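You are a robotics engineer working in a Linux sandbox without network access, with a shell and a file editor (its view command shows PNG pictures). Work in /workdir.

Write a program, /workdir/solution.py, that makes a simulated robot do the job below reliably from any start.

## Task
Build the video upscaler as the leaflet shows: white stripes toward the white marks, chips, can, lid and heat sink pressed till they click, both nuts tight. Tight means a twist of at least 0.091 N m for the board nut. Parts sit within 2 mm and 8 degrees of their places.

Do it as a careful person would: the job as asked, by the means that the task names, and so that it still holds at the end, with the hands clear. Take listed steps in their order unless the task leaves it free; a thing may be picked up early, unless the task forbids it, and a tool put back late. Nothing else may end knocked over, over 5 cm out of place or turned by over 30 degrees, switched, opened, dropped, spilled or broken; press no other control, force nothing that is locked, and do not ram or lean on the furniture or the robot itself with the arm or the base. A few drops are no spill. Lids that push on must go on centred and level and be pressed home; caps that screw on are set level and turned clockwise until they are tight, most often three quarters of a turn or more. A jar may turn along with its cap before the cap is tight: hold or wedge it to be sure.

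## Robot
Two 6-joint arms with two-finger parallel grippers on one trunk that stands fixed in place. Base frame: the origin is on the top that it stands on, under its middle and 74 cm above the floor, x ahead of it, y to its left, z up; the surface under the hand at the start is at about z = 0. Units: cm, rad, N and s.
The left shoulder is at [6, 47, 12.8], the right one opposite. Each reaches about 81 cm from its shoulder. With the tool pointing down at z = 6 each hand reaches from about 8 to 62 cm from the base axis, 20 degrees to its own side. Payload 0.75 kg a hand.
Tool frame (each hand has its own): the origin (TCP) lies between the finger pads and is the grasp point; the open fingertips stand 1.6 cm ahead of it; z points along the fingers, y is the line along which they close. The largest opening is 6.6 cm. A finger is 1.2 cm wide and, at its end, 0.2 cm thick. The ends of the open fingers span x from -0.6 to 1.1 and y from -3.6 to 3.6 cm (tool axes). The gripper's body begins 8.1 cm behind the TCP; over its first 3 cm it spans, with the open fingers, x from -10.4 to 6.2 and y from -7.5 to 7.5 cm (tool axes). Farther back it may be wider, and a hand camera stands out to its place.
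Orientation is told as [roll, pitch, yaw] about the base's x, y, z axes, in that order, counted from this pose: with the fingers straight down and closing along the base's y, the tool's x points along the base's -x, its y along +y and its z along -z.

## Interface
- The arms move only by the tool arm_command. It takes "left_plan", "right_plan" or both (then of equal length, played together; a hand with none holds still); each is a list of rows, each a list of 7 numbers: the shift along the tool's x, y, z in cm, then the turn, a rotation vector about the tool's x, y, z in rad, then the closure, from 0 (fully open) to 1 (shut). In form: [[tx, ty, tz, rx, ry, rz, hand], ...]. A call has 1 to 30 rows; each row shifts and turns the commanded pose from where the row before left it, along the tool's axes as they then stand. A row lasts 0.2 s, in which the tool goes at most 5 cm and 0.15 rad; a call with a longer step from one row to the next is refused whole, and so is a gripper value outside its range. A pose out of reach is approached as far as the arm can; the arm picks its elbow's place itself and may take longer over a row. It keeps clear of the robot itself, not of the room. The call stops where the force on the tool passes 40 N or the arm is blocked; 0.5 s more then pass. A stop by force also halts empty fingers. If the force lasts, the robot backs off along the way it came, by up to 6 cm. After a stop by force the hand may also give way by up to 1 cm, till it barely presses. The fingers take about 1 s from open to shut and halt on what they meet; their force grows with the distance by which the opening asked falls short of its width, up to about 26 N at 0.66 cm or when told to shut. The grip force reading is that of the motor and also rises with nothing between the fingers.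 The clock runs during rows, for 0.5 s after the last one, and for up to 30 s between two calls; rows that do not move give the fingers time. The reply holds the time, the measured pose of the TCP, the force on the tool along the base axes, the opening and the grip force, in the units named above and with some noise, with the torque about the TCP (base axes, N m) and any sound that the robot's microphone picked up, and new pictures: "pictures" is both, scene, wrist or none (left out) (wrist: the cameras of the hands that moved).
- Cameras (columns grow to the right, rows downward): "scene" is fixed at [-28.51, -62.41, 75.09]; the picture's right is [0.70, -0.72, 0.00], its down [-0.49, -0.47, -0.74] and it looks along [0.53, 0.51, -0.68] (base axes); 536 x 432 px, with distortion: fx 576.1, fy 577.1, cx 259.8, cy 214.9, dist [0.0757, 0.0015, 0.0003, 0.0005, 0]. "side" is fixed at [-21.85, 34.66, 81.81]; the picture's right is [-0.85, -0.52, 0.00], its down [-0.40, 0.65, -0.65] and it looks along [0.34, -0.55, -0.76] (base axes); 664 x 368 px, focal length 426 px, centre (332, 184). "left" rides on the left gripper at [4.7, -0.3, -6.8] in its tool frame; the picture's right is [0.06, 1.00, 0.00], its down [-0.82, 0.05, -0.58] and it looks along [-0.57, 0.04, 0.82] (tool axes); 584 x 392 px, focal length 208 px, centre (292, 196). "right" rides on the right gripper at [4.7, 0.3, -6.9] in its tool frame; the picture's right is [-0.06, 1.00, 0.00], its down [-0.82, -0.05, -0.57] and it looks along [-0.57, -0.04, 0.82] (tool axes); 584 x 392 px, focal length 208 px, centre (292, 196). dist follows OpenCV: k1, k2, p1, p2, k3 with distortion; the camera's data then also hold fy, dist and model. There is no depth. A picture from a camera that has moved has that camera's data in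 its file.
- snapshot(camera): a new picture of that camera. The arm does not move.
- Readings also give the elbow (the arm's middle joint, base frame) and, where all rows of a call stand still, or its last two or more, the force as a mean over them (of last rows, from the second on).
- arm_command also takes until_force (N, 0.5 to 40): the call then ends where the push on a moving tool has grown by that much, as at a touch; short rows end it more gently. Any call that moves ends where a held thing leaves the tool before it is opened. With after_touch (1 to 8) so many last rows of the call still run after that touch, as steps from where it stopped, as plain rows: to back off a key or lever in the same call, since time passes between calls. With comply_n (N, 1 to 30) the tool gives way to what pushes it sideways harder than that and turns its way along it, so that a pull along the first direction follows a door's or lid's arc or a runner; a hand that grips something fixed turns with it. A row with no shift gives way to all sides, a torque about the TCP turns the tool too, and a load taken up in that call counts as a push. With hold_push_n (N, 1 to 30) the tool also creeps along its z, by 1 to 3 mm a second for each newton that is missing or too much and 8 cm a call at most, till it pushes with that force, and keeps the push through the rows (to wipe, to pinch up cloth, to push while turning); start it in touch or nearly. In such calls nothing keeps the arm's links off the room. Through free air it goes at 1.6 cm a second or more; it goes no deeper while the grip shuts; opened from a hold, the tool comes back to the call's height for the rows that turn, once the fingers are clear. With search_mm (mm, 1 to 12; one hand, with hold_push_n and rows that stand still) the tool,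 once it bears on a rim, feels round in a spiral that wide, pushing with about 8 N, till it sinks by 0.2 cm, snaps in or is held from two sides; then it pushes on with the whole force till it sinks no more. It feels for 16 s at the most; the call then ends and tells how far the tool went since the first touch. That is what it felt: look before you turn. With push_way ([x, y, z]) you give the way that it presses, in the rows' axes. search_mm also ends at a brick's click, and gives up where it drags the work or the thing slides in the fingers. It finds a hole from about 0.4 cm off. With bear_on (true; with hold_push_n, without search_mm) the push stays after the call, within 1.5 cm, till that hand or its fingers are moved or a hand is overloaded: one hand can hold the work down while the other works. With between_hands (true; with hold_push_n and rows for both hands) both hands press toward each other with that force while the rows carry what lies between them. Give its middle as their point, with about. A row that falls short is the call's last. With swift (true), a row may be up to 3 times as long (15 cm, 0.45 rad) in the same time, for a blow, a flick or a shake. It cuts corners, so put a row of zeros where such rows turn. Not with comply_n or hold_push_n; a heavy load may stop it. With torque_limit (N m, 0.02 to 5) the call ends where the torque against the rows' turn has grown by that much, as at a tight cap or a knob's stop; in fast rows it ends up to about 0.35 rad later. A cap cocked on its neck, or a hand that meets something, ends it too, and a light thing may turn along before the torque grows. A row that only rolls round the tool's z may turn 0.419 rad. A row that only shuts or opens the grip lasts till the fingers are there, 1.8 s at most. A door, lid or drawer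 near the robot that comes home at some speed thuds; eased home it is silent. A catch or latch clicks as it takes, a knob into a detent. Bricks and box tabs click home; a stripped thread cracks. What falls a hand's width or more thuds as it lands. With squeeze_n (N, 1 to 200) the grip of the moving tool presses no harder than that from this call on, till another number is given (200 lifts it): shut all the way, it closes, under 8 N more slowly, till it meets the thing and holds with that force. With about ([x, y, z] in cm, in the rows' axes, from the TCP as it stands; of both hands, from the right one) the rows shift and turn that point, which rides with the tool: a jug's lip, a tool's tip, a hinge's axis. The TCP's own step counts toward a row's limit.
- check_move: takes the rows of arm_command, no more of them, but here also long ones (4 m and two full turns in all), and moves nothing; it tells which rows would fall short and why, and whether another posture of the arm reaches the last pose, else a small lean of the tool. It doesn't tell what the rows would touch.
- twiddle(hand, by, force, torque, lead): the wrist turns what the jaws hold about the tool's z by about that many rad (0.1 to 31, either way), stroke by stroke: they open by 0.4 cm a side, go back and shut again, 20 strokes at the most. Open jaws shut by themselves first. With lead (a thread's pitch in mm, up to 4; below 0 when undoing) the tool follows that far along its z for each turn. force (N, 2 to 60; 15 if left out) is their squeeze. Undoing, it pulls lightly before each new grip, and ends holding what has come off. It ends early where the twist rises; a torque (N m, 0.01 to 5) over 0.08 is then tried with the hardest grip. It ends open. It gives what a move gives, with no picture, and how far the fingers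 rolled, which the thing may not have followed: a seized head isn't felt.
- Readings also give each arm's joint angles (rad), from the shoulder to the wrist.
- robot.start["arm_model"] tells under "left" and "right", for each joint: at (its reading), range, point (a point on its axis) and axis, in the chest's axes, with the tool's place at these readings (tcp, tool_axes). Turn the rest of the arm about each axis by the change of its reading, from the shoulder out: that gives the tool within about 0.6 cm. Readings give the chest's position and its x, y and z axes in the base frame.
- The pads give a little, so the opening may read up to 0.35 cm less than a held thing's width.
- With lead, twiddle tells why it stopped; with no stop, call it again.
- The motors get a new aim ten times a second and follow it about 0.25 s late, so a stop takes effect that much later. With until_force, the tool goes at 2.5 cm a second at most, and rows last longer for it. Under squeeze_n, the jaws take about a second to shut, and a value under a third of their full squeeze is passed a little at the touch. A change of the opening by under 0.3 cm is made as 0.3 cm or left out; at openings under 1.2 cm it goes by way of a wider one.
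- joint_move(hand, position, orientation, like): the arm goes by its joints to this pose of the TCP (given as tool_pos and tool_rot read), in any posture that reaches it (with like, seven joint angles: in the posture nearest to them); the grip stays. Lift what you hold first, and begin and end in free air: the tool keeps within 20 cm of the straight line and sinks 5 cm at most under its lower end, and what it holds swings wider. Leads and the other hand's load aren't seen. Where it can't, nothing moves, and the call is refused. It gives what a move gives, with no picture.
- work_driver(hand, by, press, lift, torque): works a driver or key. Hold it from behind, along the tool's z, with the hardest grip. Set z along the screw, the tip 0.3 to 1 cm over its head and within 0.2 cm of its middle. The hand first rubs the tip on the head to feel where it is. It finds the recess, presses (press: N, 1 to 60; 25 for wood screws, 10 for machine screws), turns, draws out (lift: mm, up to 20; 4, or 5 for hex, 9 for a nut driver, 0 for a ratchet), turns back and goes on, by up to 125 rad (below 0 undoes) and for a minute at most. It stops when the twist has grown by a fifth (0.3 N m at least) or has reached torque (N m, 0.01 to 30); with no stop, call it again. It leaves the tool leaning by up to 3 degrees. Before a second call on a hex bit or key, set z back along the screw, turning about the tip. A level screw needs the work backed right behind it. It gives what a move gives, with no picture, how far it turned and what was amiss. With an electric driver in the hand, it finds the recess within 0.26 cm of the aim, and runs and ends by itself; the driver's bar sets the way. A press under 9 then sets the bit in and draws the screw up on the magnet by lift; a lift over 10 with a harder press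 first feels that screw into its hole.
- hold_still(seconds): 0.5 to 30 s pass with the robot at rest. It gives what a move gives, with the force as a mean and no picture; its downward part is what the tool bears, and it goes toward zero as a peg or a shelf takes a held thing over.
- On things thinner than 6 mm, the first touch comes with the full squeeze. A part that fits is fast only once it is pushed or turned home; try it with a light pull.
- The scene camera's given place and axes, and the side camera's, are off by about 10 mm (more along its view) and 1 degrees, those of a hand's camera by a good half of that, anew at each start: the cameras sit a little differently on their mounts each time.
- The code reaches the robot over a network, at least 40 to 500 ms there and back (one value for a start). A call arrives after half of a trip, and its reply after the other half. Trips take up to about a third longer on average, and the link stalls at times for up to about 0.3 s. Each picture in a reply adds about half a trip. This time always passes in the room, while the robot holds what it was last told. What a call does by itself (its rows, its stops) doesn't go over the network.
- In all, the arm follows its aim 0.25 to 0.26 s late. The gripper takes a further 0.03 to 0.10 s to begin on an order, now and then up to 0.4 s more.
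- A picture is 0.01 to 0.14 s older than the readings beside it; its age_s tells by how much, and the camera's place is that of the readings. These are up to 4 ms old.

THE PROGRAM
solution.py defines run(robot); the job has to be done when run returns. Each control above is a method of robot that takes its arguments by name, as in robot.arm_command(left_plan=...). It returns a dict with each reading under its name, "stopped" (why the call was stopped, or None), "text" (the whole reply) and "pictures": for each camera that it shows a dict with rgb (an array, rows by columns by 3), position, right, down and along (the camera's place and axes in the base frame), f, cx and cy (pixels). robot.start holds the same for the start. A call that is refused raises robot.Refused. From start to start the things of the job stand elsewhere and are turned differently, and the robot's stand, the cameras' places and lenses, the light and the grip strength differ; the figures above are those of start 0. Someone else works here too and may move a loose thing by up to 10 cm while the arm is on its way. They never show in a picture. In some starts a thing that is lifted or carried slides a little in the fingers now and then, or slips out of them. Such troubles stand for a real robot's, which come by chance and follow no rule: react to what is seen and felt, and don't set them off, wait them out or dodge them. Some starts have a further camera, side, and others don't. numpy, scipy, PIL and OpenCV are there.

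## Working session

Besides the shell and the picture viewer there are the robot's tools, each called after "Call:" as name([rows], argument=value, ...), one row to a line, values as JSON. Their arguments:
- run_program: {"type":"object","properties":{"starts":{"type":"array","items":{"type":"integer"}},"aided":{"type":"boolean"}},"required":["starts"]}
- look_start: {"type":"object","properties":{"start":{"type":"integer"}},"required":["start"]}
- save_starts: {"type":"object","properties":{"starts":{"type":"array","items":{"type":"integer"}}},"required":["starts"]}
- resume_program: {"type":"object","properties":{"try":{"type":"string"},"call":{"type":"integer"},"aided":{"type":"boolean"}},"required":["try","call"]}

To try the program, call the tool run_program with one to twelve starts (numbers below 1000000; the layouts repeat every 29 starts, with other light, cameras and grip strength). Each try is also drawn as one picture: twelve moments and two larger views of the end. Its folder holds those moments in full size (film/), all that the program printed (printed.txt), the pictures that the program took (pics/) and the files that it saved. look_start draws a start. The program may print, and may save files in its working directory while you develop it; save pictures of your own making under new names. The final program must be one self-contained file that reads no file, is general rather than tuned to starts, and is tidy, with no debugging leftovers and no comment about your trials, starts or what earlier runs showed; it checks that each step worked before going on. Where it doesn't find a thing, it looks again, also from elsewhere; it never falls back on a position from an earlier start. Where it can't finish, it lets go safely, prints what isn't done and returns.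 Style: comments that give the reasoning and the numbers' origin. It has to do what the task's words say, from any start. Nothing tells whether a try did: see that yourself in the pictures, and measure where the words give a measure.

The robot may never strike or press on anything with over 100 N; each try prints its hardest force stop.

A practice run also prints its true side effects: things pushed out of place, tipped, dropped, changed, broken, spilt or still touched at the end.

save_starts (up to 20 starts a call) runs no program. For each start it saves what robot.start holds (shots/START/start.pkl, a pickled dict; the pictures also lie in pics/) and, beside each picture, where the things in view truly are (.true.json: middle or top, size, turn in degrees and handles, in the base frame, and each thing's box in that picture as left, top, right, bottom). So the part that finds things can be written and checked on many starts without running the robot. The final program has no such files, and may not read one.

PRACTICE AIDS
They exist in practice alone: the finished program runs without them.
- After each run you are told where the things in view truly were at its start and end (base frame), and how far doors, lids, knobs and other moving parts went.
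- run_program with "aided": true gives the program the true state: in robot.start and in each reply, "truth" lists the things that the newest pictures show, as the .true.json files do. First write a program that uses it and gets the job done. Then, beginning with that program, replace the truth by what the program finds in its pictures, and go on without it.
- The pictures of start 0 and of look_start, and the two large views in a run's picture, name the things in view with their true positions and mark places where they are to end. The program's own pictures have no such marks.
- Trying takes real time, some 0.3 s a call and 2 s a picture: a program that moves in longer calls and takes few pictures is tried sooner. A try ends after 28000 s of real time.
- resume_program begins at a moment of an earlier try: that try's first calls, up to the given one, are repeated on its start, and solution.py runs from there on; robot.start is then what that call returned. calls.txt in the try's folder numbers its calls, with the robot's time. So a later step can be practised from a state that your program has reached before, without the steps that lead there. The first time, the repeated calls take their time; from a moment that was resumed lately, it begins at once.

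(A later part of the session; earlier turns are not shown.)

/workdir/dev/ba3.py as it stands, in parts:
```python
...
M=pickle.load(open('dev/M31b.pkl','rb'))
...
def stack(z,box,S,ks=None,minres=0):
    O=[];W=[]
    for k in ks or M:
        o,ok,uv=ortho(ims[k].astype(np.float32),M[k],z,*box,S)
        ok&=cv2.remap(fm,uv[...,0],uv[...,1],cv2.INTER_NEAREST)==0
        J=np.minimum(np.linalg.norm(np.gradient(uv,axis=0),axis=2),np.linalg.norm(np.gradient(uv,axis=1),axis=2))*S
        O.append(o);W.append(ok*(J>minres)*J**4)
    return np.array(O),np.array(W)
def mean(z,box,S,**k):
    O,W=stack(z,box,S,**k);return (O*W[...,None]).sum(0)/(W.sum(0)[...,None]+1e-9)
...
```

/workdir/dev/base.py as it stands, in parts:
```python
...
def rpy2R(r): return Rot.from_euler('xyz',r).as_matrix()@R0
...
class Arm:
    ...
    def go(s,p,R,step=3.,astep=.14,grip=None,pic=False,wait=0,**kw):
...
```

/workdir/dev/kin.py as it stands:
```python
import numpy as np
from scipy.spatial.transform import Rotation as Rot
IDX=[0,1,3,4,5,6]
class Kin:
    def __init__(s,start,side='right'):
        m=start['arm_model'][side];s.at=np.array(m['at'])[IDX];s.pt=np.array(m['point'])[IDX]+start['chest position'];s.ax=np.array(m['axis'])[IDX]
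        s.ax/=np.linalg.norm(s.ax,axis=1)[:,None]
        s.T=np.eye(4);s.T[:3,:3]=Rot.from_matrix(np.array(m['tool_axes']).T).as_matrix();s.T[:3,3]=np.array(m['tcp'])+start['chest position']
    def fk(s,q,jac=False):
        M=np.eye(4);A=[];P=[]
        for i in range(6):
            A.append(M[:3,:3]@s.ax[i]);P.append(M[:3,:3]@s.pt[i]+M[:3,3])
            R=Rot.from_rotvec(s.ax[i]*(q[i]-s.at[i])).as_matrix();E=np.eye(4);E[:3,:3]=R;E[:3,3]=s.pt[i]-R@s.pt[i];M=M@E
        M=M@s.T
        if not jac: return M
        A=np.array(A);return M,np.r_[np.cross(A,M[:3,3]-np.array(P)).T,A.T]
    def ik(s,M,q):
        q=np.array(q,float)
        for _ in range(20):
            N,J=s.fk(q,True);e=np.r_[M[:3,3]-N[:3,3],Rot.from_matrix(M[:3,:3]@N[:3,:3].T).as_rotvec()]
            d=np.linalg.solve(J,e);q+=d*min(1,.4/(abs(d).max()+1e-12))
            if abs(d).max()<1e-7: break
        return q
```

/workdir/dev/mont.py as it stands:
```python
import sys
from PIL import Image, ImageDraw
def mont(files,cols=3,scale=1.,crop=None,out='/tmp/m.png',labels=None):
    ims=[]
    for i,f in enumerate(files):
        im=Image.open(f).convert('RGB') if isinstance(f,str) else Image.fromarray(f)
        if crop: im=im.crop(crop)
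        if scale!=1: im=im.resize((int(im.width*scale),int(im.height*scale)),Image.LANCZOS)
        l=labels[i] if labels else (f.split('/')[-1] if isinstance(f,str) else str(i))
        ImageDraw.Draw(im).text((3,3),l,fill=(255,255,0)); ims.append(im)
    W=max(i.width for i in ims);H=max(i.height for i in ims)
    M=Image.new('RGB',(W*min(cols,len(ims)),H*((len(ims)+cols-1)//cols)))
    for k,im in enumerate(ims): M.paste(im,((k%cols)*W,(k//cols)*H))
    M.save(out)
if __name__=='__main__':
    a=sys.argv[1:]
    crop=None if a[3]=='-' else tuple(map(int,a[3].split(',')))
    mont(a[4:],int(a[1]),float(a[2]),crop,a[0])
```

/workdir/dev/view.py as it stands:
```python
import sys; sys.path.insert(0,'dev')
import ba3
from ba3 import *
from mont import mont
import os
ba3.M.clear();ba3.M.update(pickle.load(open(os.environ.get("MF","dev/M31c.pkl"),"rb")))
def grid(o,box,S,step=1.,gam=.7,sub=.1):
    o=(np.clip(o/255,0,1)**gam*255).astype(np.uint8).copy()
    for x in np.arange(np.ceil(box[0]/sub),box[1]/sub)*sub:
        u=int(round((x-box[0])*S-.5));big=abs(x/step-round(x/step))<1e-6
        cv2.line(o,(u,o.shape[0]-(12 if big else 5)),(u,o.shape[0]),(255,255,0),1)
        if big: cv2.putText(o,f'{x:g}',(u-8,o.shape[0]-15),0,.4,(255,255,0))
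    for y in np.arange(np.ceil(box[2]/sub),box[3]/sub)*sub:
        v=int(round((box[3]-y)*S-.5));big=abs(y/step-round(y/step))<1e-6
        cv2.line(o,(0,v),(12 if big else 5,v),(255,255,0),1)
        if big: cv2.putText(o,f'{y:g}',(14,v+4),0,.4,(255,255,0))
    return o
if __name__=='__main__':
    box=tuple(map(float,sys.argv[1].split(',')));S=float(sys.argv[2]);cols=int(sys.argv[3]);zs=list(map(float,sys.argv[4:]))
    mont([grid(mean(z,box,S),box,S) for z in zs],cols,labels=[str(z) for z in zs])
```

View /tmp/m.png

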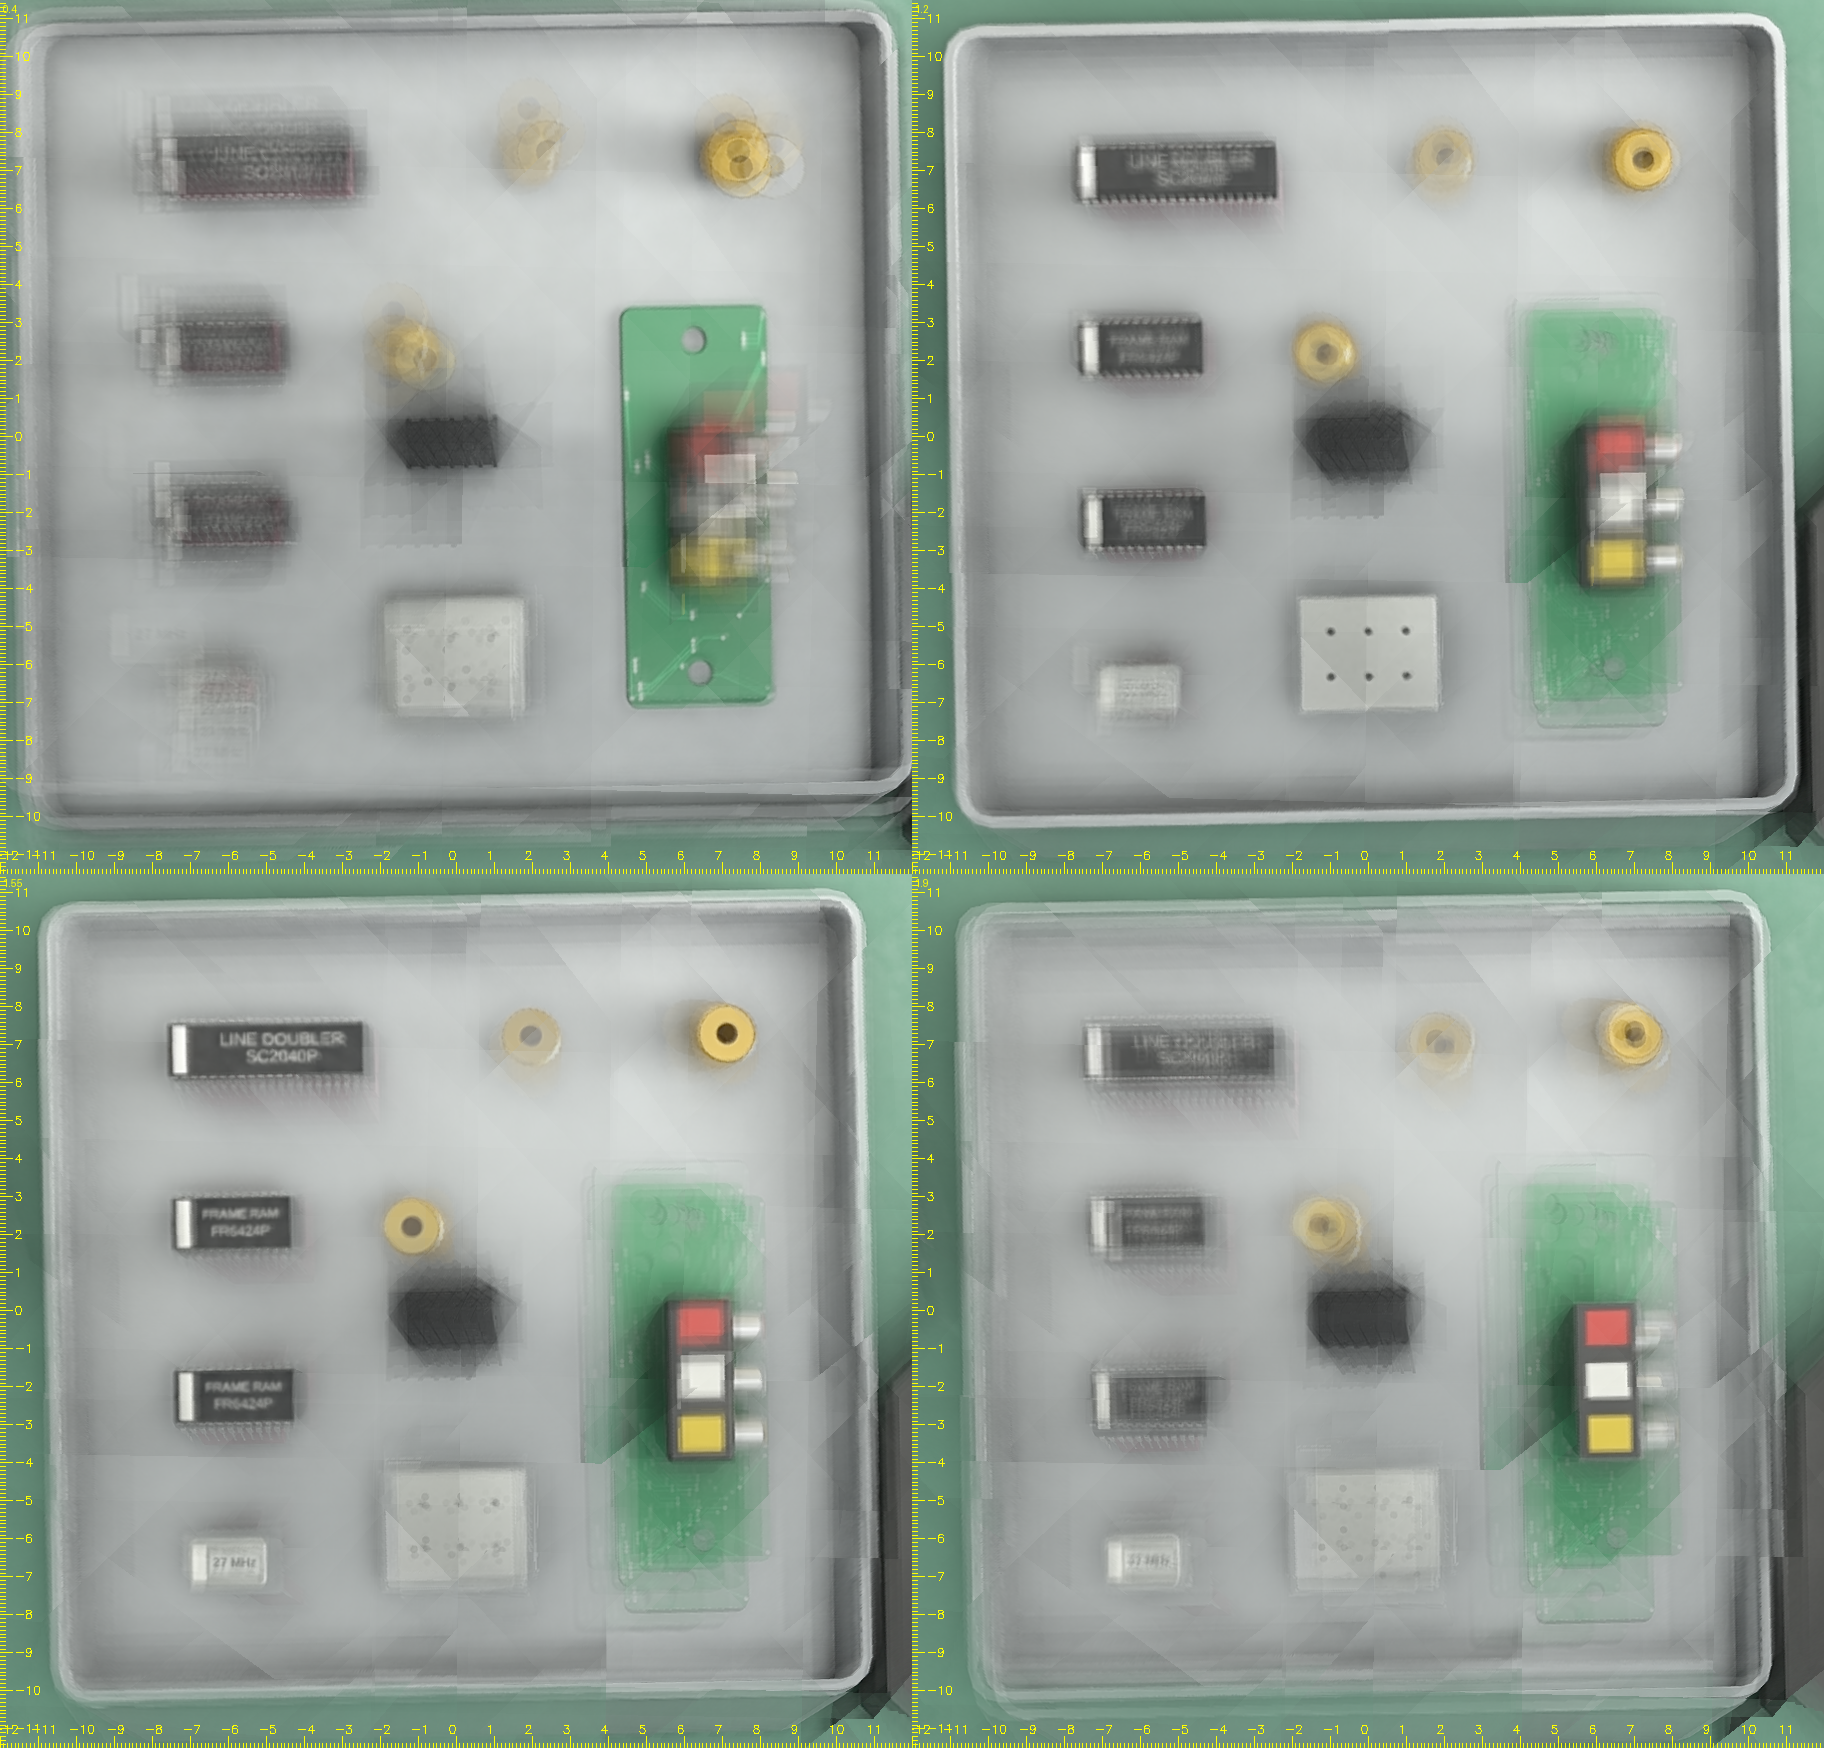

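```bash
cd /workdir; cat > dev/tray2.py <<'EOF'
import os;os.environ['MF']='dev/MT0.pkl'
import sys; sys.path.insert(0,'dev')
from view import *
MT=dict(ba3.M)
G=Tz(0.02,[0.1,.35,0])
parts=dict(long=((-5,6.6),1.55,3,1.1),f1=((-6,2),1.55,2,1.1),f2=((-6,-2.6),1.55,2,1.1),can=((-6.2,-7),1.7,1.5,1.1),lid=((-.2,-6.2),1.2,2.2,1.9),sink=((-.2,-.6),2.6,1.6,1.1),nut=((7.2,6.8),1.6,1.1,1.1),out=((6.2,-2.4),1.9,2.3,2.5))
def aligned(name,S=60,z=None,hx=None,hy=None,top=14):
    c,z0,hx0,hy0=parts[name];z=z or z0;hx=hx or hx0;hy=hy or hy0
    ba3.M.clear();ba3.M.update({k:m@G@Tz(0,[*c,0]) for k,m in MT.items()})
    box=(-hx,hx,-hy,hy);O,W=stack(z,box,S)
    w=W.min((1,2));ks=np.argsort(-w)[:top];ks=ks[w[ks]>0];O=O[ks];w=w[ks]**.5
    ref=(O*w[:,None,None,None]).sum(0)/w.sum()
    for it in range(2):
        A=[]
        for o in O:
            Wm=np.eye(2,3,dtype=np.float32)
            try: cv2.findTransformECC(ref.mean(2).astype(np.float32),o.mean(2),Wm,cv2.MOTION_TRANSLATION,(3,50,1e-4),None,5)
            except Exception: pass
            if abs(Wm[:,2]).max()>.12*S: Wm=np.eye(2,3,dtype=np.float32)
            A.append(cv2.warpAffine(o,Wm,o.shape[1::-1],flags=cv2.INTER_CUBIC|cv2.WARP_INVERSE_MAP,borderMode=cv2.BORDER_REPLICATE))
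        ref=(np.array(A)*w[:,None,None,None]).sum(0)/w.sum()
    return ref,box
if __name__=='__main__':
    O=[]
    for n in ['long','f1','can','sink']:
        o,box=aligned(n,150);O.append(grid(o,box,150,gam=.6 if n=='sink' else .9))
    mont(O,2)
    O=[]
    for n,k in [('lid',{}),('nut',{}),('out',{}),('out',dict(z=.56,hy=5.6))]:
        S=70 if k else 130;o,box=aligned(n,S,**k);O.append(grid(o,box,S,gam=1))
    mont(O,4,out='/tmp/m2.png')
EOF
python3 dev/tray2.py
```

```text
(no output)
```

View /tmp/m.png

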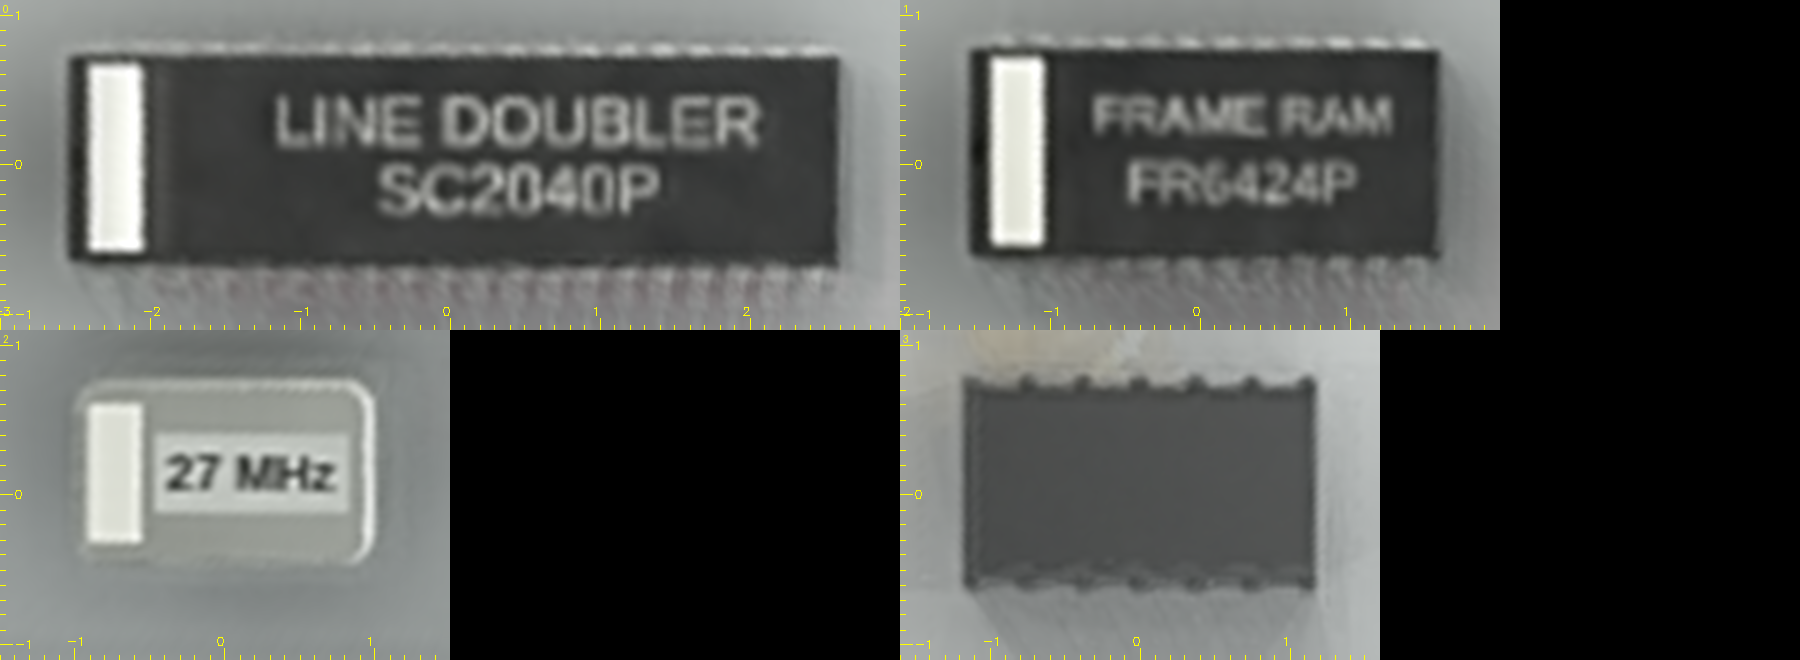

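View /tmp/m2.png

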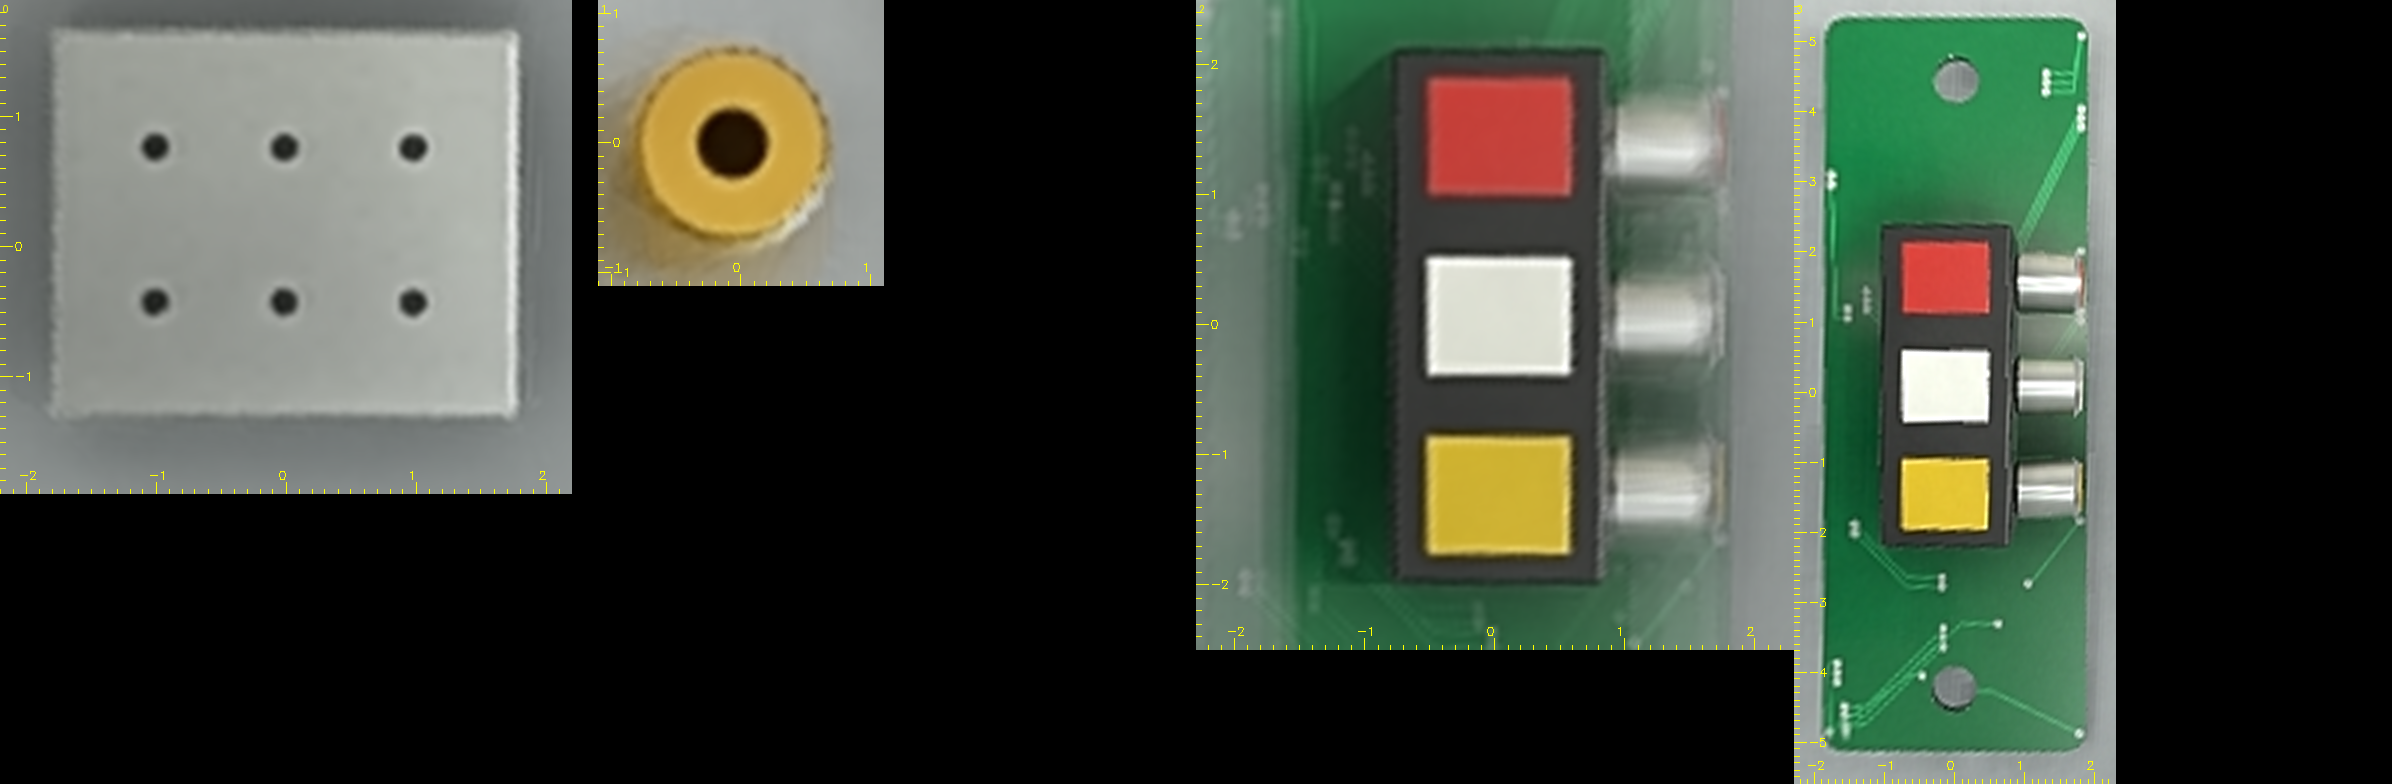

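```bash
cd /workdir; cat > dev/e4.py <<'EOF'
def run(robot):
    a=Arm(robot,'right');l=Arm(robot,'left');out=[]
    R=rpy2R([0,0,np.pi/2])
    def log(tag,r):
        out.append((tag,r));print(tag,r['time_s'],r['right_tool_pos'],r['right_tool_rot'],r['right_joint angles'],r.get('right_mean force',r['right_ft_force']),r['right_finger_gap'],r['stopped'])
    log('up',a.go([30,-40,18],rpy2R([0,0,.6])))
    for g in (0,.2,.4,.55,.7,.8,1):
        log('gap',a.go(a.p,a.R,grip=g,pic=True,wait=3))
    a.go([20,-20,18],R,grip=.7);a.go([18,4,10],R)
    for i in range(10): log('zero',robot.arm_command(right_plan=[[0,0,0,0,0,0,.7]]))
    for i in range(6): log('hold',robot.hold_still(seconds=.5))
    for i in range(10): log('tiny',robot.arm_command(right_plan=[[0,.002*(-1)**i,0,0,0,0,.7]]))
    for i in range(12): log('down',robot.arm_command(right_plan=[[0,0,.1,0,0,0,.7]]))
    a.p[2]-=1.2
    a.go([18,-4,16],rpy2R([0,0,np.pi]))
    l.go([22,25,20],rpy2R([0,0,-np.pi/2]))
    l.go([20,14,12],rpy2R([0,-1.2,-np.pi/2]));log('side',l.go([18,8,15],rpy2R([0,-1.2,-np.pi/2]),pic=True,wait=2))
    log('side',l.go([18,4,17],rpy2R([0,-1.2,-np.pi/2]),pic=True,wait=2))
    a.go([18,-4,16],rpy2R([0,0,np.pi*.6]))
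    log('side',l.go([18,4,17],rpy2R([0,-1.2,-np.pi/2]),pic=True,wait=2))
    l.go([22,25,20],rpy2R([0,0,-np.pi/2]))
    a.go([18.2,.3,8],R,grip=1,wait=2)
    a.go([18.2,.3,5],R)
    for i in range(22): log('push',robot.arm_command(right_plan=[[0,0,.2,0,0,0,1]]))
    for i in range(11): log('back',robot.arm_command(right_plan=[[0,0,-.4,0,0,0,1]]))
    log('until',robot.arm_command(right_plan=[[0,0,.15,0,0,0,1]]*20,until_force=5))
    log('zero',robot.arm_command(right_plan=[[0,0,0,0,0,0,1]]*2))
    for n in (5,15,28):
        r=robot.arm_command(right_plan=[[0,0,0,0,0,0,1]]*8,hold_push_n=n);log(f'hp{n}',r)
        log('zero',robot.arm_command(right_plan=[[0,0,0,0,0,0,1]]*2))
    print(r['text'])
    for i in range(8): log('back',robot.arm_command(right_plan=[[0,0,-.4,0,0,0,1]]))
    pickle.dump(out,open('log.pkl','wb'))
EOF
cat dev/base.py dev/kin.py dev/e4.py > solution.py
```

```text
(no output)
```

Call:
run_program(starts=[31], aided=true)

```text
start 31: the program ran to its end; ended at 121 s after 107 calls; force stops 1, the hardest at 45 N; side effects: none; picture: runs/007_start31/film.png
truly, at the start (base frame, cm): upscaler board middle [18.4, -0.2, 1.7], turned -75.0 degrees; output board middle [10.6, -31.2, 1.1], turned -90.0 degrees; long scaler chip middle [19.6, -20.0, 1.2], turned -90.0 degrees; frame store chip middle [15.0, -19.0, 1.2], turned -90.0 degrees; frame store chip middle [10.4, -19.0, 1.2], turned -90.0 degrees; clock can middle [6.0, -18.8, 1.3], turned -90.0 degrees; shield lid middle [6.8, -24.8, 0.8], turned -90.0 degrees; heat sink middle [12.4, -24.8, 1.5], turned -90.0 degrees; board nut middle [19.8, -27.0, 1.0], turned -90.0 degrees; board nut middle [19.8, -32.2, 1.0], turned -90.0 degrees; chip tray middle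 [13.0, -25.0, 0.7], turned -90.0 degrees; leaflet middle [39.7, -2.8, 13.3], turned -90.0 degrees
truly, at the end (base frame, cm): upscaler board middle [18.4, -0.2, 1.7], turned -75.0 degrees; output board middle [10.6, -31.2, 1.1], turned -90.0 degrees; long scaler chip middle [19.6, -20.0, 1.2], turned -90.0 degrees; frame store chip middle [15.0, -19.0, 1.2], turned -90.0 degrees; frame store chip middle [10.4, -19.0, 1.2], turned -90.0 degrees; clock can middle [6.0, -18.8, 1.3], turned -90.0 degrees; shield lid middle [6.8, -24.8, 0.8], turned -90.0 degrees; heat sink middle [12.4, -24.8, 1.5], turned -90.0 degrees; board nut middle [19.8, -27.0, 1.0], turned -90.0 degrees; board nut middle [19.8, -32.2, 1.0], turned -90.0 degrees; leaflet middle [39.7, -2.8, 13.3], turned -90.0 degrees; chip tray middle [13.0, -25.0, 0.7], turned -90.0 degrees
0.253] [0.15, 0.44, 1.97] 0.0 None
hp15 109.9 [18.83, 0.63, 3.8] [-0.021, -0.028, 1.571] [1.312, 0.557, 0.0, 1.403, -0.014, 1.15, -0.253] [-0.67, -4.59, 13.98] 0.02 None
zero 110.9 [18.83, 0.63, 3.8] [-0.021, -0.028, 1.571] [1.312, 0.557, 0.0, 1.403, -0.014, 1.15, -0.253] [-1.2, -5.42, 15.39] 0.02 None
hp28 113.2 [18.87, 0.8, 3.8] [-0.024, -0.04, 1.572] [1.312, 0.555, 0.0, 1.407, -0.014, 1.136, -0.253] [-2.36, -10.31, 26.89] 0.03 None
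zero 114.2 [18.87, 0.8, 3.8] [-0.024, -0.04, 1.572] [1.312, 0.555, 0.0, 1.407, -0.014, 1.134, -0.253] [-2.66, -11.66, 26.72] 0.03 None
time_s: 113.2
left_tool_pos: [22.01, 25.2, 19.96]
left_tool_rot: [0.012, 0.01, -1.573]
left_ft_force: [-1.0, 0.2, 0.3]
left_mean force: [0.07, 0.2, 0.09]
left_moment: [-0.02, 0.0, 0.01]
left_finger_gap: 6.6
left_finger_force: 0.2
left_joint angles: [0.949, -0.284, 0.0, 1.967, -0.016, 1.461, -0.621]
left_elbow: [4.41, 49.2, 43.31]
right_tool_pos: [18.87, 0.8, 3.8]
right_tool_rot: [-0.024, -0.04, 1.572]
right_ft_force: [-3.1, -12.3, 26.9]
right_mean force: [-2.36, -10.31, 26.89]
right_moment: [-0.39, 0.08, -0.01]
right_finger_gap: 0.03
right_finger_force: 1.7
right_joint angles: [1.312, 0.555, 0.0, 1.407, -0.014, 1.136, -0.253]
right_elbow: [11.3, -26.79, 35.19]
right joints allow a turn about the tool's z of: [3.316, -2.793]
chest position: [0.01, 0.01, 12.8]
chest axes: [[1.0, 0.0, 0.0002], [0.0, 1.0, 0.0], [-0.0002, 0.0, 1.0]]
stops so far: 1, the hardest at 45 N
back 115.0 [18.87, 0.8, 3.8] [-0.024, -0.04, 1.572] [1.312, 0.555, 0.0, 1.407, -0.014, 1.136, -0.253] [-2.8, -10.0, 22.7] 0.03 None
back 115.9 [18.87, 0.8, 3.8] [-0.024, -0.04, 1.572] [1.312, 0.555, 0.0, 1.407, -0.014, 1.136, -0.253] [-1.2, -6.6, 15.7] 0.03 None
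back 116.7 [18.87, 0.8, 3.8] [-0.024, -0.04, 1.572] [1.312, 0.555, 0.0, 1.405, -0.014, 1.138, -0.253] [-1.1, -2.2, 10.2] 0.02 None
back 117.6 [18.85, 0.71, 3.81] [-0.023, -0.033, 1.573] [1.314, 0.557, 0.0, 1.403, -0.014, 1.145, -0.253] [0.5, -1.2, 4.8] 0.0 None
back 118.4 [18.78, 0.57, 3.78] [-0.019, -0.024, 1.572] [1.314, 0.557, 0.0, 1.401, -0.014, 1.155, -0.253] [0.2, 1.4, 2.5] 0.0 None
back 119.3 [18.74, 0.42, 3.79] [-0.017, -0.018, 1.572] [1.314, 0.557, 0.0, 1.401, -0.014, 1.162, -0.253] [0.1, -0.2, -0.2] 0.0 None
back 120.1 [18.69, 0.2, 3.82] [-0.016, -0.007, 1.571] [1.314, 0.557, 0.0, 1.401, -0.014, 1.173, -0.253] [-0.4, -1.1, -0.6] 0.0 None
back 121.0 [18.65, 0.04, 3.89] [-0.012, 0.003, 1.571] [1.314, 0.557, 0.0, 1.4, -0.014, 1.185, -0.253] [-0.1, -1.9, -2.1] 0.0 None
```

```bash
cd /workdir; head -85 runs/007_start31/printed.txt | sed 's/, /,/g; s/ None//' 
```

```text
up 1.6 [30.12,-39.77,18.01] [0.0,0.005,0.595] [0.293,-0.337,0.0,2.079,-0.002,1.405,-0.304] [3.5,1.0,0.7] 6.6
gap 3.1 [30.08,-39.78,17.97] [0.0,0.005,0.595] [0.293,-0.337,0.0,2.08,-0.002,1.405,-0.304] [3.5,1.01,1.28] 6.6
gap 4.8 [30.08,-39.86,17.95] [0.002,0.005,0.597] [0.288,-0.337,0.0,2.08,0.0,1.405,-0.309] [2.93,1.2,1.04] 5.3
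gap 6.7 [30.09,-39.89,17.94] [0.0,0.005,0.597] [0.288,-0.339,0.0,2.082,-0.002,1.403,-0.309] [2.48,0.7,0.97] 4.0
gap 8.4 [30.09,-39.91,17.93] [-0.002,0.005,0.595] [0.288,-0.339,0.0,2.082,-0.003,1.403,-0.307] [2.79,0.55,1.17] 3.0
gap 10.2 [30.07,-39.86,17.93] [0.002,0.005,0.595] [0.288,-0.339,0.0,2.082,0.0,1.403,-0.307] [2.04,0.79,0.68] 2.0
gap 11.9 [30.08,-39.9,17.92] [0.0,0.004,0.595] [0.288,-0.339,0.0,2.084,-0.002,1.401,-0.307] [2.21,0.43,0.39] 1.3
gap 13.6 [30.06,-39.88,17.92] [0.001,0.004,0.597] [0.288,-0.339,0.0,2.084,0.0,1.401,-0.309] [2.17,0.5,0.2] 0.0
zero 19.2 [18.34,3.76,9.62] [-0.007,0.014,1.567] [1.337,0.641,0.0,1.054,-0.01,1.459,-0.232] [-1.46,-6.81,-1.38] 2.0
zero 20.0 [18.34,3.77,9.62] [-0.007,0.014,1.567] [1.337,0.641,0.0,1.054,-0.01,1.459,-0.232] [-1.08,-6.68,-1.02] 2.0
zero 20.9 [18.34,3.78,9.62] [-0.007,0.014,1.567] [1.337,0.641,0.0,1.052,-0.01,1.459,-0.232] [-1.4,-6.35,-0.79] 2.0
zero 21.7 [18.31,3.8,9.62] [-0.007,0.014,1.567] [1.337,0.642,0.0,1.052,-0.01,1.459,-0.23] [-1.49,-5.78,-0.88] 2.0
zero 22.6 [18.31,3.8,9.62] [-0.007,0.014,1.567] [1.337,0.642,0.0,1.052,-0.01,1.459,-0.23] [-1.25,-5.81,-0.99] 2.0
zero 23.4 [18.31,3.81,9.62] [-0.007,0.014,1.567] [1.337,0.642,0.0,1.052,-0.01,1.461,-0.23] [-1.05,-5.67,-0.87] 2.0
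zero 24.2 [18.31,3.81,9.62] [-0.007,0.014,1.567] [1.337,0.642,0.0,1.051,-0.01,1.461,-0.23] [-0.81,-4.8,-0.55] 2.0
zero 25.1 [18.32,3.82,9.62] [-0.007,0.014,1.567] [1.337,0.642,0.0,1.051,-0.01,1.461,-0.23] [-0.43,-4.5,-0.44] 2.0
zero 26.0 [18.32,3.82,9.62] [-0.007,0.014,1.567] [1.337,0.642,0.0,1.051,-0.01,1.461,-0.23] [-0.77,-4.88,-0.56] 2.0
zero 26.8 [18.32,3.83,9.62] [-0.007,0.014,1.567] [1.337,0.642,0.0,1.051,-0.01,1.461,-0.23] [-0.72,-4.28,-0.5] 2.0
hold 27.9 [18.32,3.83,9.61] [-0.007,0.014,1.569] [1.337,0.644,0.0,1.051,-0.01,1.461,-0.23] [-0.57,-4.22,-0.25] 2.0
hold 29.1 [18.31,3.84,9.61] [-0.007,0.014,1.569] [1.337,0.644,0.0,1.049,-0.01,1.461,-0.23] [-0.8,-3.84,-0.17] 2.0
hold 30.2 [18.31,3.84,9.61] [-0.007,0.014,1.569] [1.337,0.644,0.0,1.049,-0.01,1.461,-0.23] [-0.86,-3.85,-0.47] 2.0
hold 31.4 [18.31,3.85,9.6] [-0.007,0.014,1.569] [1.337,0.644,0.0,1.049,-0.01,1.461,-0.23] [-0.75,-3.36,-0.27] 2.0
hold 32.5 [18.31,3.85,9.6] [-0.007,0.014,1.569] [1.337,0.644,0.0,1.049,-0.01,1.461,-0.23] [-0.68,-3.52,-0.08] 2.0
hold 33.6 [18.31,3.85,9.59] [-0.007,0.014,1.569] [1.337,0.644,0.0,1.049,-0.01,1.461,-0.23] [-0.83,-3.21,-0.33] 2.0
tiny 34.5 [18.31,3.85,9.59] [-0.007,0.014,1.569] [1.337,0.644,0.0,1.049,-0.01,1.461,-0.23] [-0.46,-2.64,-0.19] 2.0
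tiny 35.3 [18.32,3.84,9.57] [-0.007,0.014,1.569] [1.337,0.644,0.0,1.049,-0.01,1.461,-0.23] [-0.74,-2.99,0.0] 2.0
tiny 36.2 [18.32,3.84,9.57] [-0.007,0.014,1.569] [1.337,0.644,0.0,1.049,-0.01,1.461,-0.23] [-0.47,-2.67,-0.38] 2.0
tiny 37.0 [18.32,3.84,9.57] [-0.007,0.014,1.569] [1.337,0.646,0.0,1.047,-0.01,1.461,-0.23] [-0.56,-2.68,0.11] 2.0
tiny 37.9 [18.32,3.84,9.56] [-0.007,0.014,1.569] [1.337,0.646,0.0,1.047,-0.01,1.461,-0.23] [-0.6,-2.31,-0.19] 2.0
tiny 38.7 [18.32,3.84,9.56] [-0.007,0.014,1.569] [1.337,0.646,0.0,1.047,-0.01,1.461,-0.23] [-0.49,-2.44,0.02] 2.0
tiny 39.5 [18.32,3.84,9.55] [-0.007,0.014,1.569] [1.337,0.646,0.0,1.047,-0.01,1.461,-0.23] [-0.75,-2.53,-0.45] 2.0
tiny 40.4 [18.32,3.84,9.55] [-0.007,0.014,1.569] [1.337,0.646,0.0,1.047,-0.01,1.461,-0.23] [-0.46,-2.09,-0.02] 2.0
tiny 41.2 [18.32,3.84,9.54] [-0.007,0.014,1.569] [1.337,0.646,0.0,1.047,-0.01,1.461,-0.23] [-0.56,-2.1,0.17] 2.0
tiny 42.1 [18.32,3.85,9.54] [-0.007,0.014,1.569] [1.337,0.646,0.0,1.047,-0.01,1.463,-0.23] [-0.27,-1.85,-0.02] 2.0
down 42.9 [18.32,3.85,9.53] [-0.007,0.014,1.569] [1.337,0.646,0.0,1.047,-0.01,1.463,-0.23] [-0.5,-1.8,-0.5] 2.0
down 43.8 [18.32,3.92,9.54] [-0.007,0.012,1.569] [1.337,0.646,0.0,1.047,-0.01,1.459,-0.23] [-0.7,0.1,0.1] 2.0
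down 44.6 [18.32,3.92,9.52] [-0.007,0.012,1.569] [1.337,0.646,0.0,1.047,-0.01,1.459,-0.23] [0.4,0.4,1.4] 2.0
down 45.5 [18.33,3.96,9.5] [-0.009,0.011,1.569] [1.337,0.646,0.0,1.047,-0.01,1.457,-0.23] [-0.2,-1.0,1.7] 2.0
down 46.3 [18.34,4.04,9.45] [-0.009,0.007,1.567] [1.337,0.648,0.0,1.049,-0.01,1.452,-0.23] [0.5,0.2,1.7] 2.0
down 47.2 [18.35,4.04,9.41] [-0.009,0.007,1.567] [1.337,0.648,0.0,1.051,-0.01,1.45,-0.23] [0.7,2.3,1.9] 2.0
down 48.0 [18.37,4.02,9.33] [-0.009,0.007,1.567] [1.337,0.648,0.0,1.052,-0.01,1.447,-0.23] [1.3,0.7,1.6] 2.0
down 48.9 [18.37,4.02,9.27] [-0.009,0.005,1.567] [1.337,0.648,0.0,1.054,-0.01,1.445,-0.23] [0.3,0.4,1.7] 2.0
down 49.7 [18.36,3.99,9.07] [-0.009,0.007,1.567] [1.337,0.648,0.0,1.059,-0.01,1.44,-0.23] [0.7,0.5,2.1] 2.0
down 50.6 [18.33,3.97,8.96] [-0.009,0.007,1.567] [1.337,0.648,0.0,1.065,-0.01,1.436,-0.23] [0.6,1.3,2.0] 2.0
down 51.4 [18.33,3.96,8.93] [-0.009,0.007,1.567] [1.337,0.648,0.0,1.065,-0.01,1.435,-0.23] [0.2,1.8,1.8] 2.0
down 52.2 [18.36,3.99,8.83] [-0.009,0.009,1.567] [1.337,0.649,0.0,1.065,-0.01,1.433,-0.23] [-0.7,0.1,1.8] 2.0
side 62.7 [18.11,-3.88,14.94] [0.028,0.005,3.14] [1.302,0.34,0.0,1.372,-0.014,1.456,-1.836] [1.15,4.94,-0.29] 2.0
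side 64.2 [18.12,-3.88,14.94] [0.028,0.005,3.14] [1.302,0.339,0.0,1.374,-0.014,1.456,-1.836] [0.98,4.26,-0.12] 2.0
side 68.0 [18.11,-3.96,14.94] [0.004,0.03,1.888] [1.302,0.337,0.0,1.375,-0.014,1.456,-0.585] [0.97,3.38,-0.88] 2.0
push 74.1 [18.64,0.29,4.92] [-0.012,0.005,1.573] [1.314,0.553,0.0,1.368,-0.014,1.222,-0.255] [1.0,0.5,1.1] 0.0
push 74.9 [18.65,0.3,4.66] [-0.011,0.007,1.573] [1.314,0.557,0.0,1.37,-0.014,1.218,-0.255] [-0.2,-0.1,1.0] 0.0
push 75.8 [18.64,0.31,4.51] [-0.011,0.005,1.572] [1.314,0.559,0.0,1.374,-0.014,1.213,-0.255] [0.8,0.9,2.8] 0.0
push 76.6 [18.64,0.35,4.26] [-0.011,0.005,1.572] [1.314,0.564,0.0,1.374,-0.014,1.206,-0.255] [-0.1,0.3,2.8] 0.0
push 77.5 [18.63,0.29,4.04] [-0.012,0.005,1.572] [1.314,0.564,0.0,1.382,-0.014,1.199,-0.255] [0.0,0.4,1.2] 0.0
push 78.3 [18.64,0.27,3.88] [-0.011,0.005,1.572] [1.314,0.565,0.0,1.382,-0.014,1.196,-0.255] [-0.7,0.1,2.2] 0.0
push 79.2 [18.63,0.3,3.8] [-0.011,0.005,1.572] [1.314,0.567,0.0,1.382,-0.014,1.194,-0.255] [-0.3,-1.1,7.8] 0.0
push 80.0 [18.63,0.3,3.8] [-0.011,0.005,1.572] [1.314,0.567,0.0,1.384,-0.014,1.194,-0.255] [0.2,-1.5,12.0] 0.0
push 80.9 [18.63,0.3,3.8] [-0.012,0.004,1.574] [1.314,0.567,0.0,1.386,-0.014,1.19,-0.255] [-2.0,-3.0,15.2] 0.0
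push 81.7 [18.63,0.3,3.8] [-0.012,0.002,1.574] [1.314,0.565,0.0,1.388,-0.014,1.189,-0.255] [-1.3,-4.4,16.9] 0.0
push 82.6 [18.63,0.3,3.8] [-0.013,0.0,1.574] [1.314,0.564,0.0,1.389,-0.014,1.185,-0.255] [-1.7,-5.9,19.1] 0.0
push 83.5 [18.63,0.29,3.8] [-0.014,-0.002,1.574] [1.314,0.562,0.0,1.393,-0.014,1.182,-0.255] [-2.2,-8.1,20.1] 0.0
push 84.3 [18.63,0.29,3.8] [-0.014,-0.003,1.574] [1.314,0.562,0.0,1.395,-0.014,1.18,-0.255] [-1.3,-8.7,23.1] 0.0
push 85.2 [18.63,0.29,3.8] [-0.014,-0.005,1.574] [1.314,0.56,0.0,1.396,-0.014,1.178,-0.255] [-1.9,-10.8,26.8] 0.0
push 86.0 [18.63,0.29,3.8] [-0.014,-0.007,1.574] [1.314,0.56,0.0,1.398,-0.014,1.176,-0.255] [-2.8,-12.7,29.7] 0.0
push 86.8 [18.63,0.28,3.8] [-0.014,-0.007,1.574] [1.314,0.559,0.0,1.4,-0.014,1.175,-0.255] [-4.2,-14.3,32.6] 0.0
push 87.7 [18.63,0.28,3.8] [-0.016,-0.009,1.574] [1.314,0.559,0.0,1.4,-0.014,1.171,-0.255] [-4.9,-16.3,35.2] 0.0
push 88.6 [18.87,0.3,3.79] [-0.017,-0.012,1.571] [1.311,0.557,0.0,1.401,-0.014,1.168,-0.255] [-0.4,-0.1,-0.5] 0.0 stopped in row 1 (right hand): the force on the tool passed its limit at 45 N (the readings are from after the stop); the commanded pose is now the measured one
push 89.5 [18.84,0.32,3.78] [-0.018,-0.014,1.572] [1.311,0.557,0.0,1.401,-0.014,1.166,-0.255] [0.7,2.9,0.0] 0.0
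push 90.3 [18.84,0.33,3.77] [-0.018,-0.014,1.572] [1.311,0.557,0.0,1.401,-0.014,1.164,-0.255] [0.2,0.5,8.0] 0.0
push 91.1 [18.84,0.34,3.77] [-0.018,-0.016,1.572] [1.311,0.557,0.0,1.403,-0.014,1.164,-0.255] [-0.5,-0.8,10.5] 0.01
push 92.0 [18.85,0.41,3.8] [-0.019,-0.02,1.573] [1.311,0.557,0.0,1.403,-0.014,1.159,-0.255] [0.1,-1.8,12.2] 0.01
back 92.8 [18.84,0.41,3.8] [-0.019,-0.02,1.573] [1.311,0.557,0.0,1.403,-0.014,1.159,-0.255] [1.2,2.7,7.3] 0.0
back 93.7 [18.84,0.41,3.81] [-0.019,-0.02,1.573] [1.312,0.557,0.0,1.403,-0.014,1.159,-0.255] [1.6,2.4,2.0] 0.0
back 94.5 [18.75,0.14,3.83] [-0.016,-0.005,1.571] [1.312,0.555,0.0,1.403,-0.014,1.173,-0.255] [-0.4,-0.7,-0.5] 0.0
back 95.4 [18.7,-0.05,3.81] [-0.012,0.003,1.571] [1.312,0.555,0.0,1.403,-0.014,1.183,-0.255] [-0.3,-1.5,-2.3] 0.0
back 96.2 [18.72,-0.01,4.05] [-0.012,0.005,1.571] [1.312,0.555,0.0,1.395,-0.014,1.194,-0.255] [0.2,0.0,-2.5] 0.0
back 97.1 [18.68,-0.12,4.18] [-0.01,0.012,1.571] [1.312,0.553,0.0,1.393,-0.014,1.204,-0.255] [0.3,-0.2,-2.7] 0.0
back 97.9 [18.7,-0.12,4.57] [-0.01,0.012,1.571] [1.312,0.55,0.0,1.388,-0.014,1.215,-0.255] [0.8,1.6,-2.4] 0.0
back 98.8 [18.69,-0.09,4.95] [-0.01,0.012,1.571] [1.312,0.545,0.0,1.381,-0.014,1.225,-0.255] [0.2,0.6,-2.3] 0.0
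back 99.6 [18.71,-0.07,5.35] [-0.01,0.012,1.571] [1.312,0.543,0.0,1.374,-0.014,1.237,-0.255] [0.7,0.5,-3.0] 0.0
back 100.5 [18.68,-0.09,5.82] [-0.01,0.01,1.571] [1.312,0.534,0.0,1.368,-0.014,1.248,-0.255] [1.2,1.9,-2.9] 0.0
back 101.3 [18.68,-0.07,6.18] [-0.01,0.012,1.571] [1.312,0.532,0.0,1.36,-0.014,1.26,-0.255] [-0.3,1.7,-2.7] 0.0
until 103.3 [18.72,0.22,6.23] [-0.014,-0.001,1.571] [1.312,0.531,0.0,1.36,-0.014,1.246,-0.255] [0.2,0.5,0.0] 0.0 stopped in row 7 (right hand): the force on the tool changed by as much as was asked; the commanded pose now lies on the row's line,as far along as the tool got
zero 104.3 [18.72,0.23,6.24] [-0.014,-0.001,1.571] [1.312,0.531,0.0,1.36,-0.014,1.246,-0.255] [-0.51,-1.64,-0.16] 0.0
hp5 106.6 [18.78,0.48,4.49] [-0.017,-0.017,1.571] [1.312,0.55,0.0,1.389,-0.014,1.182,-0.253] [0.3,0.19,1.35] 0.0
```

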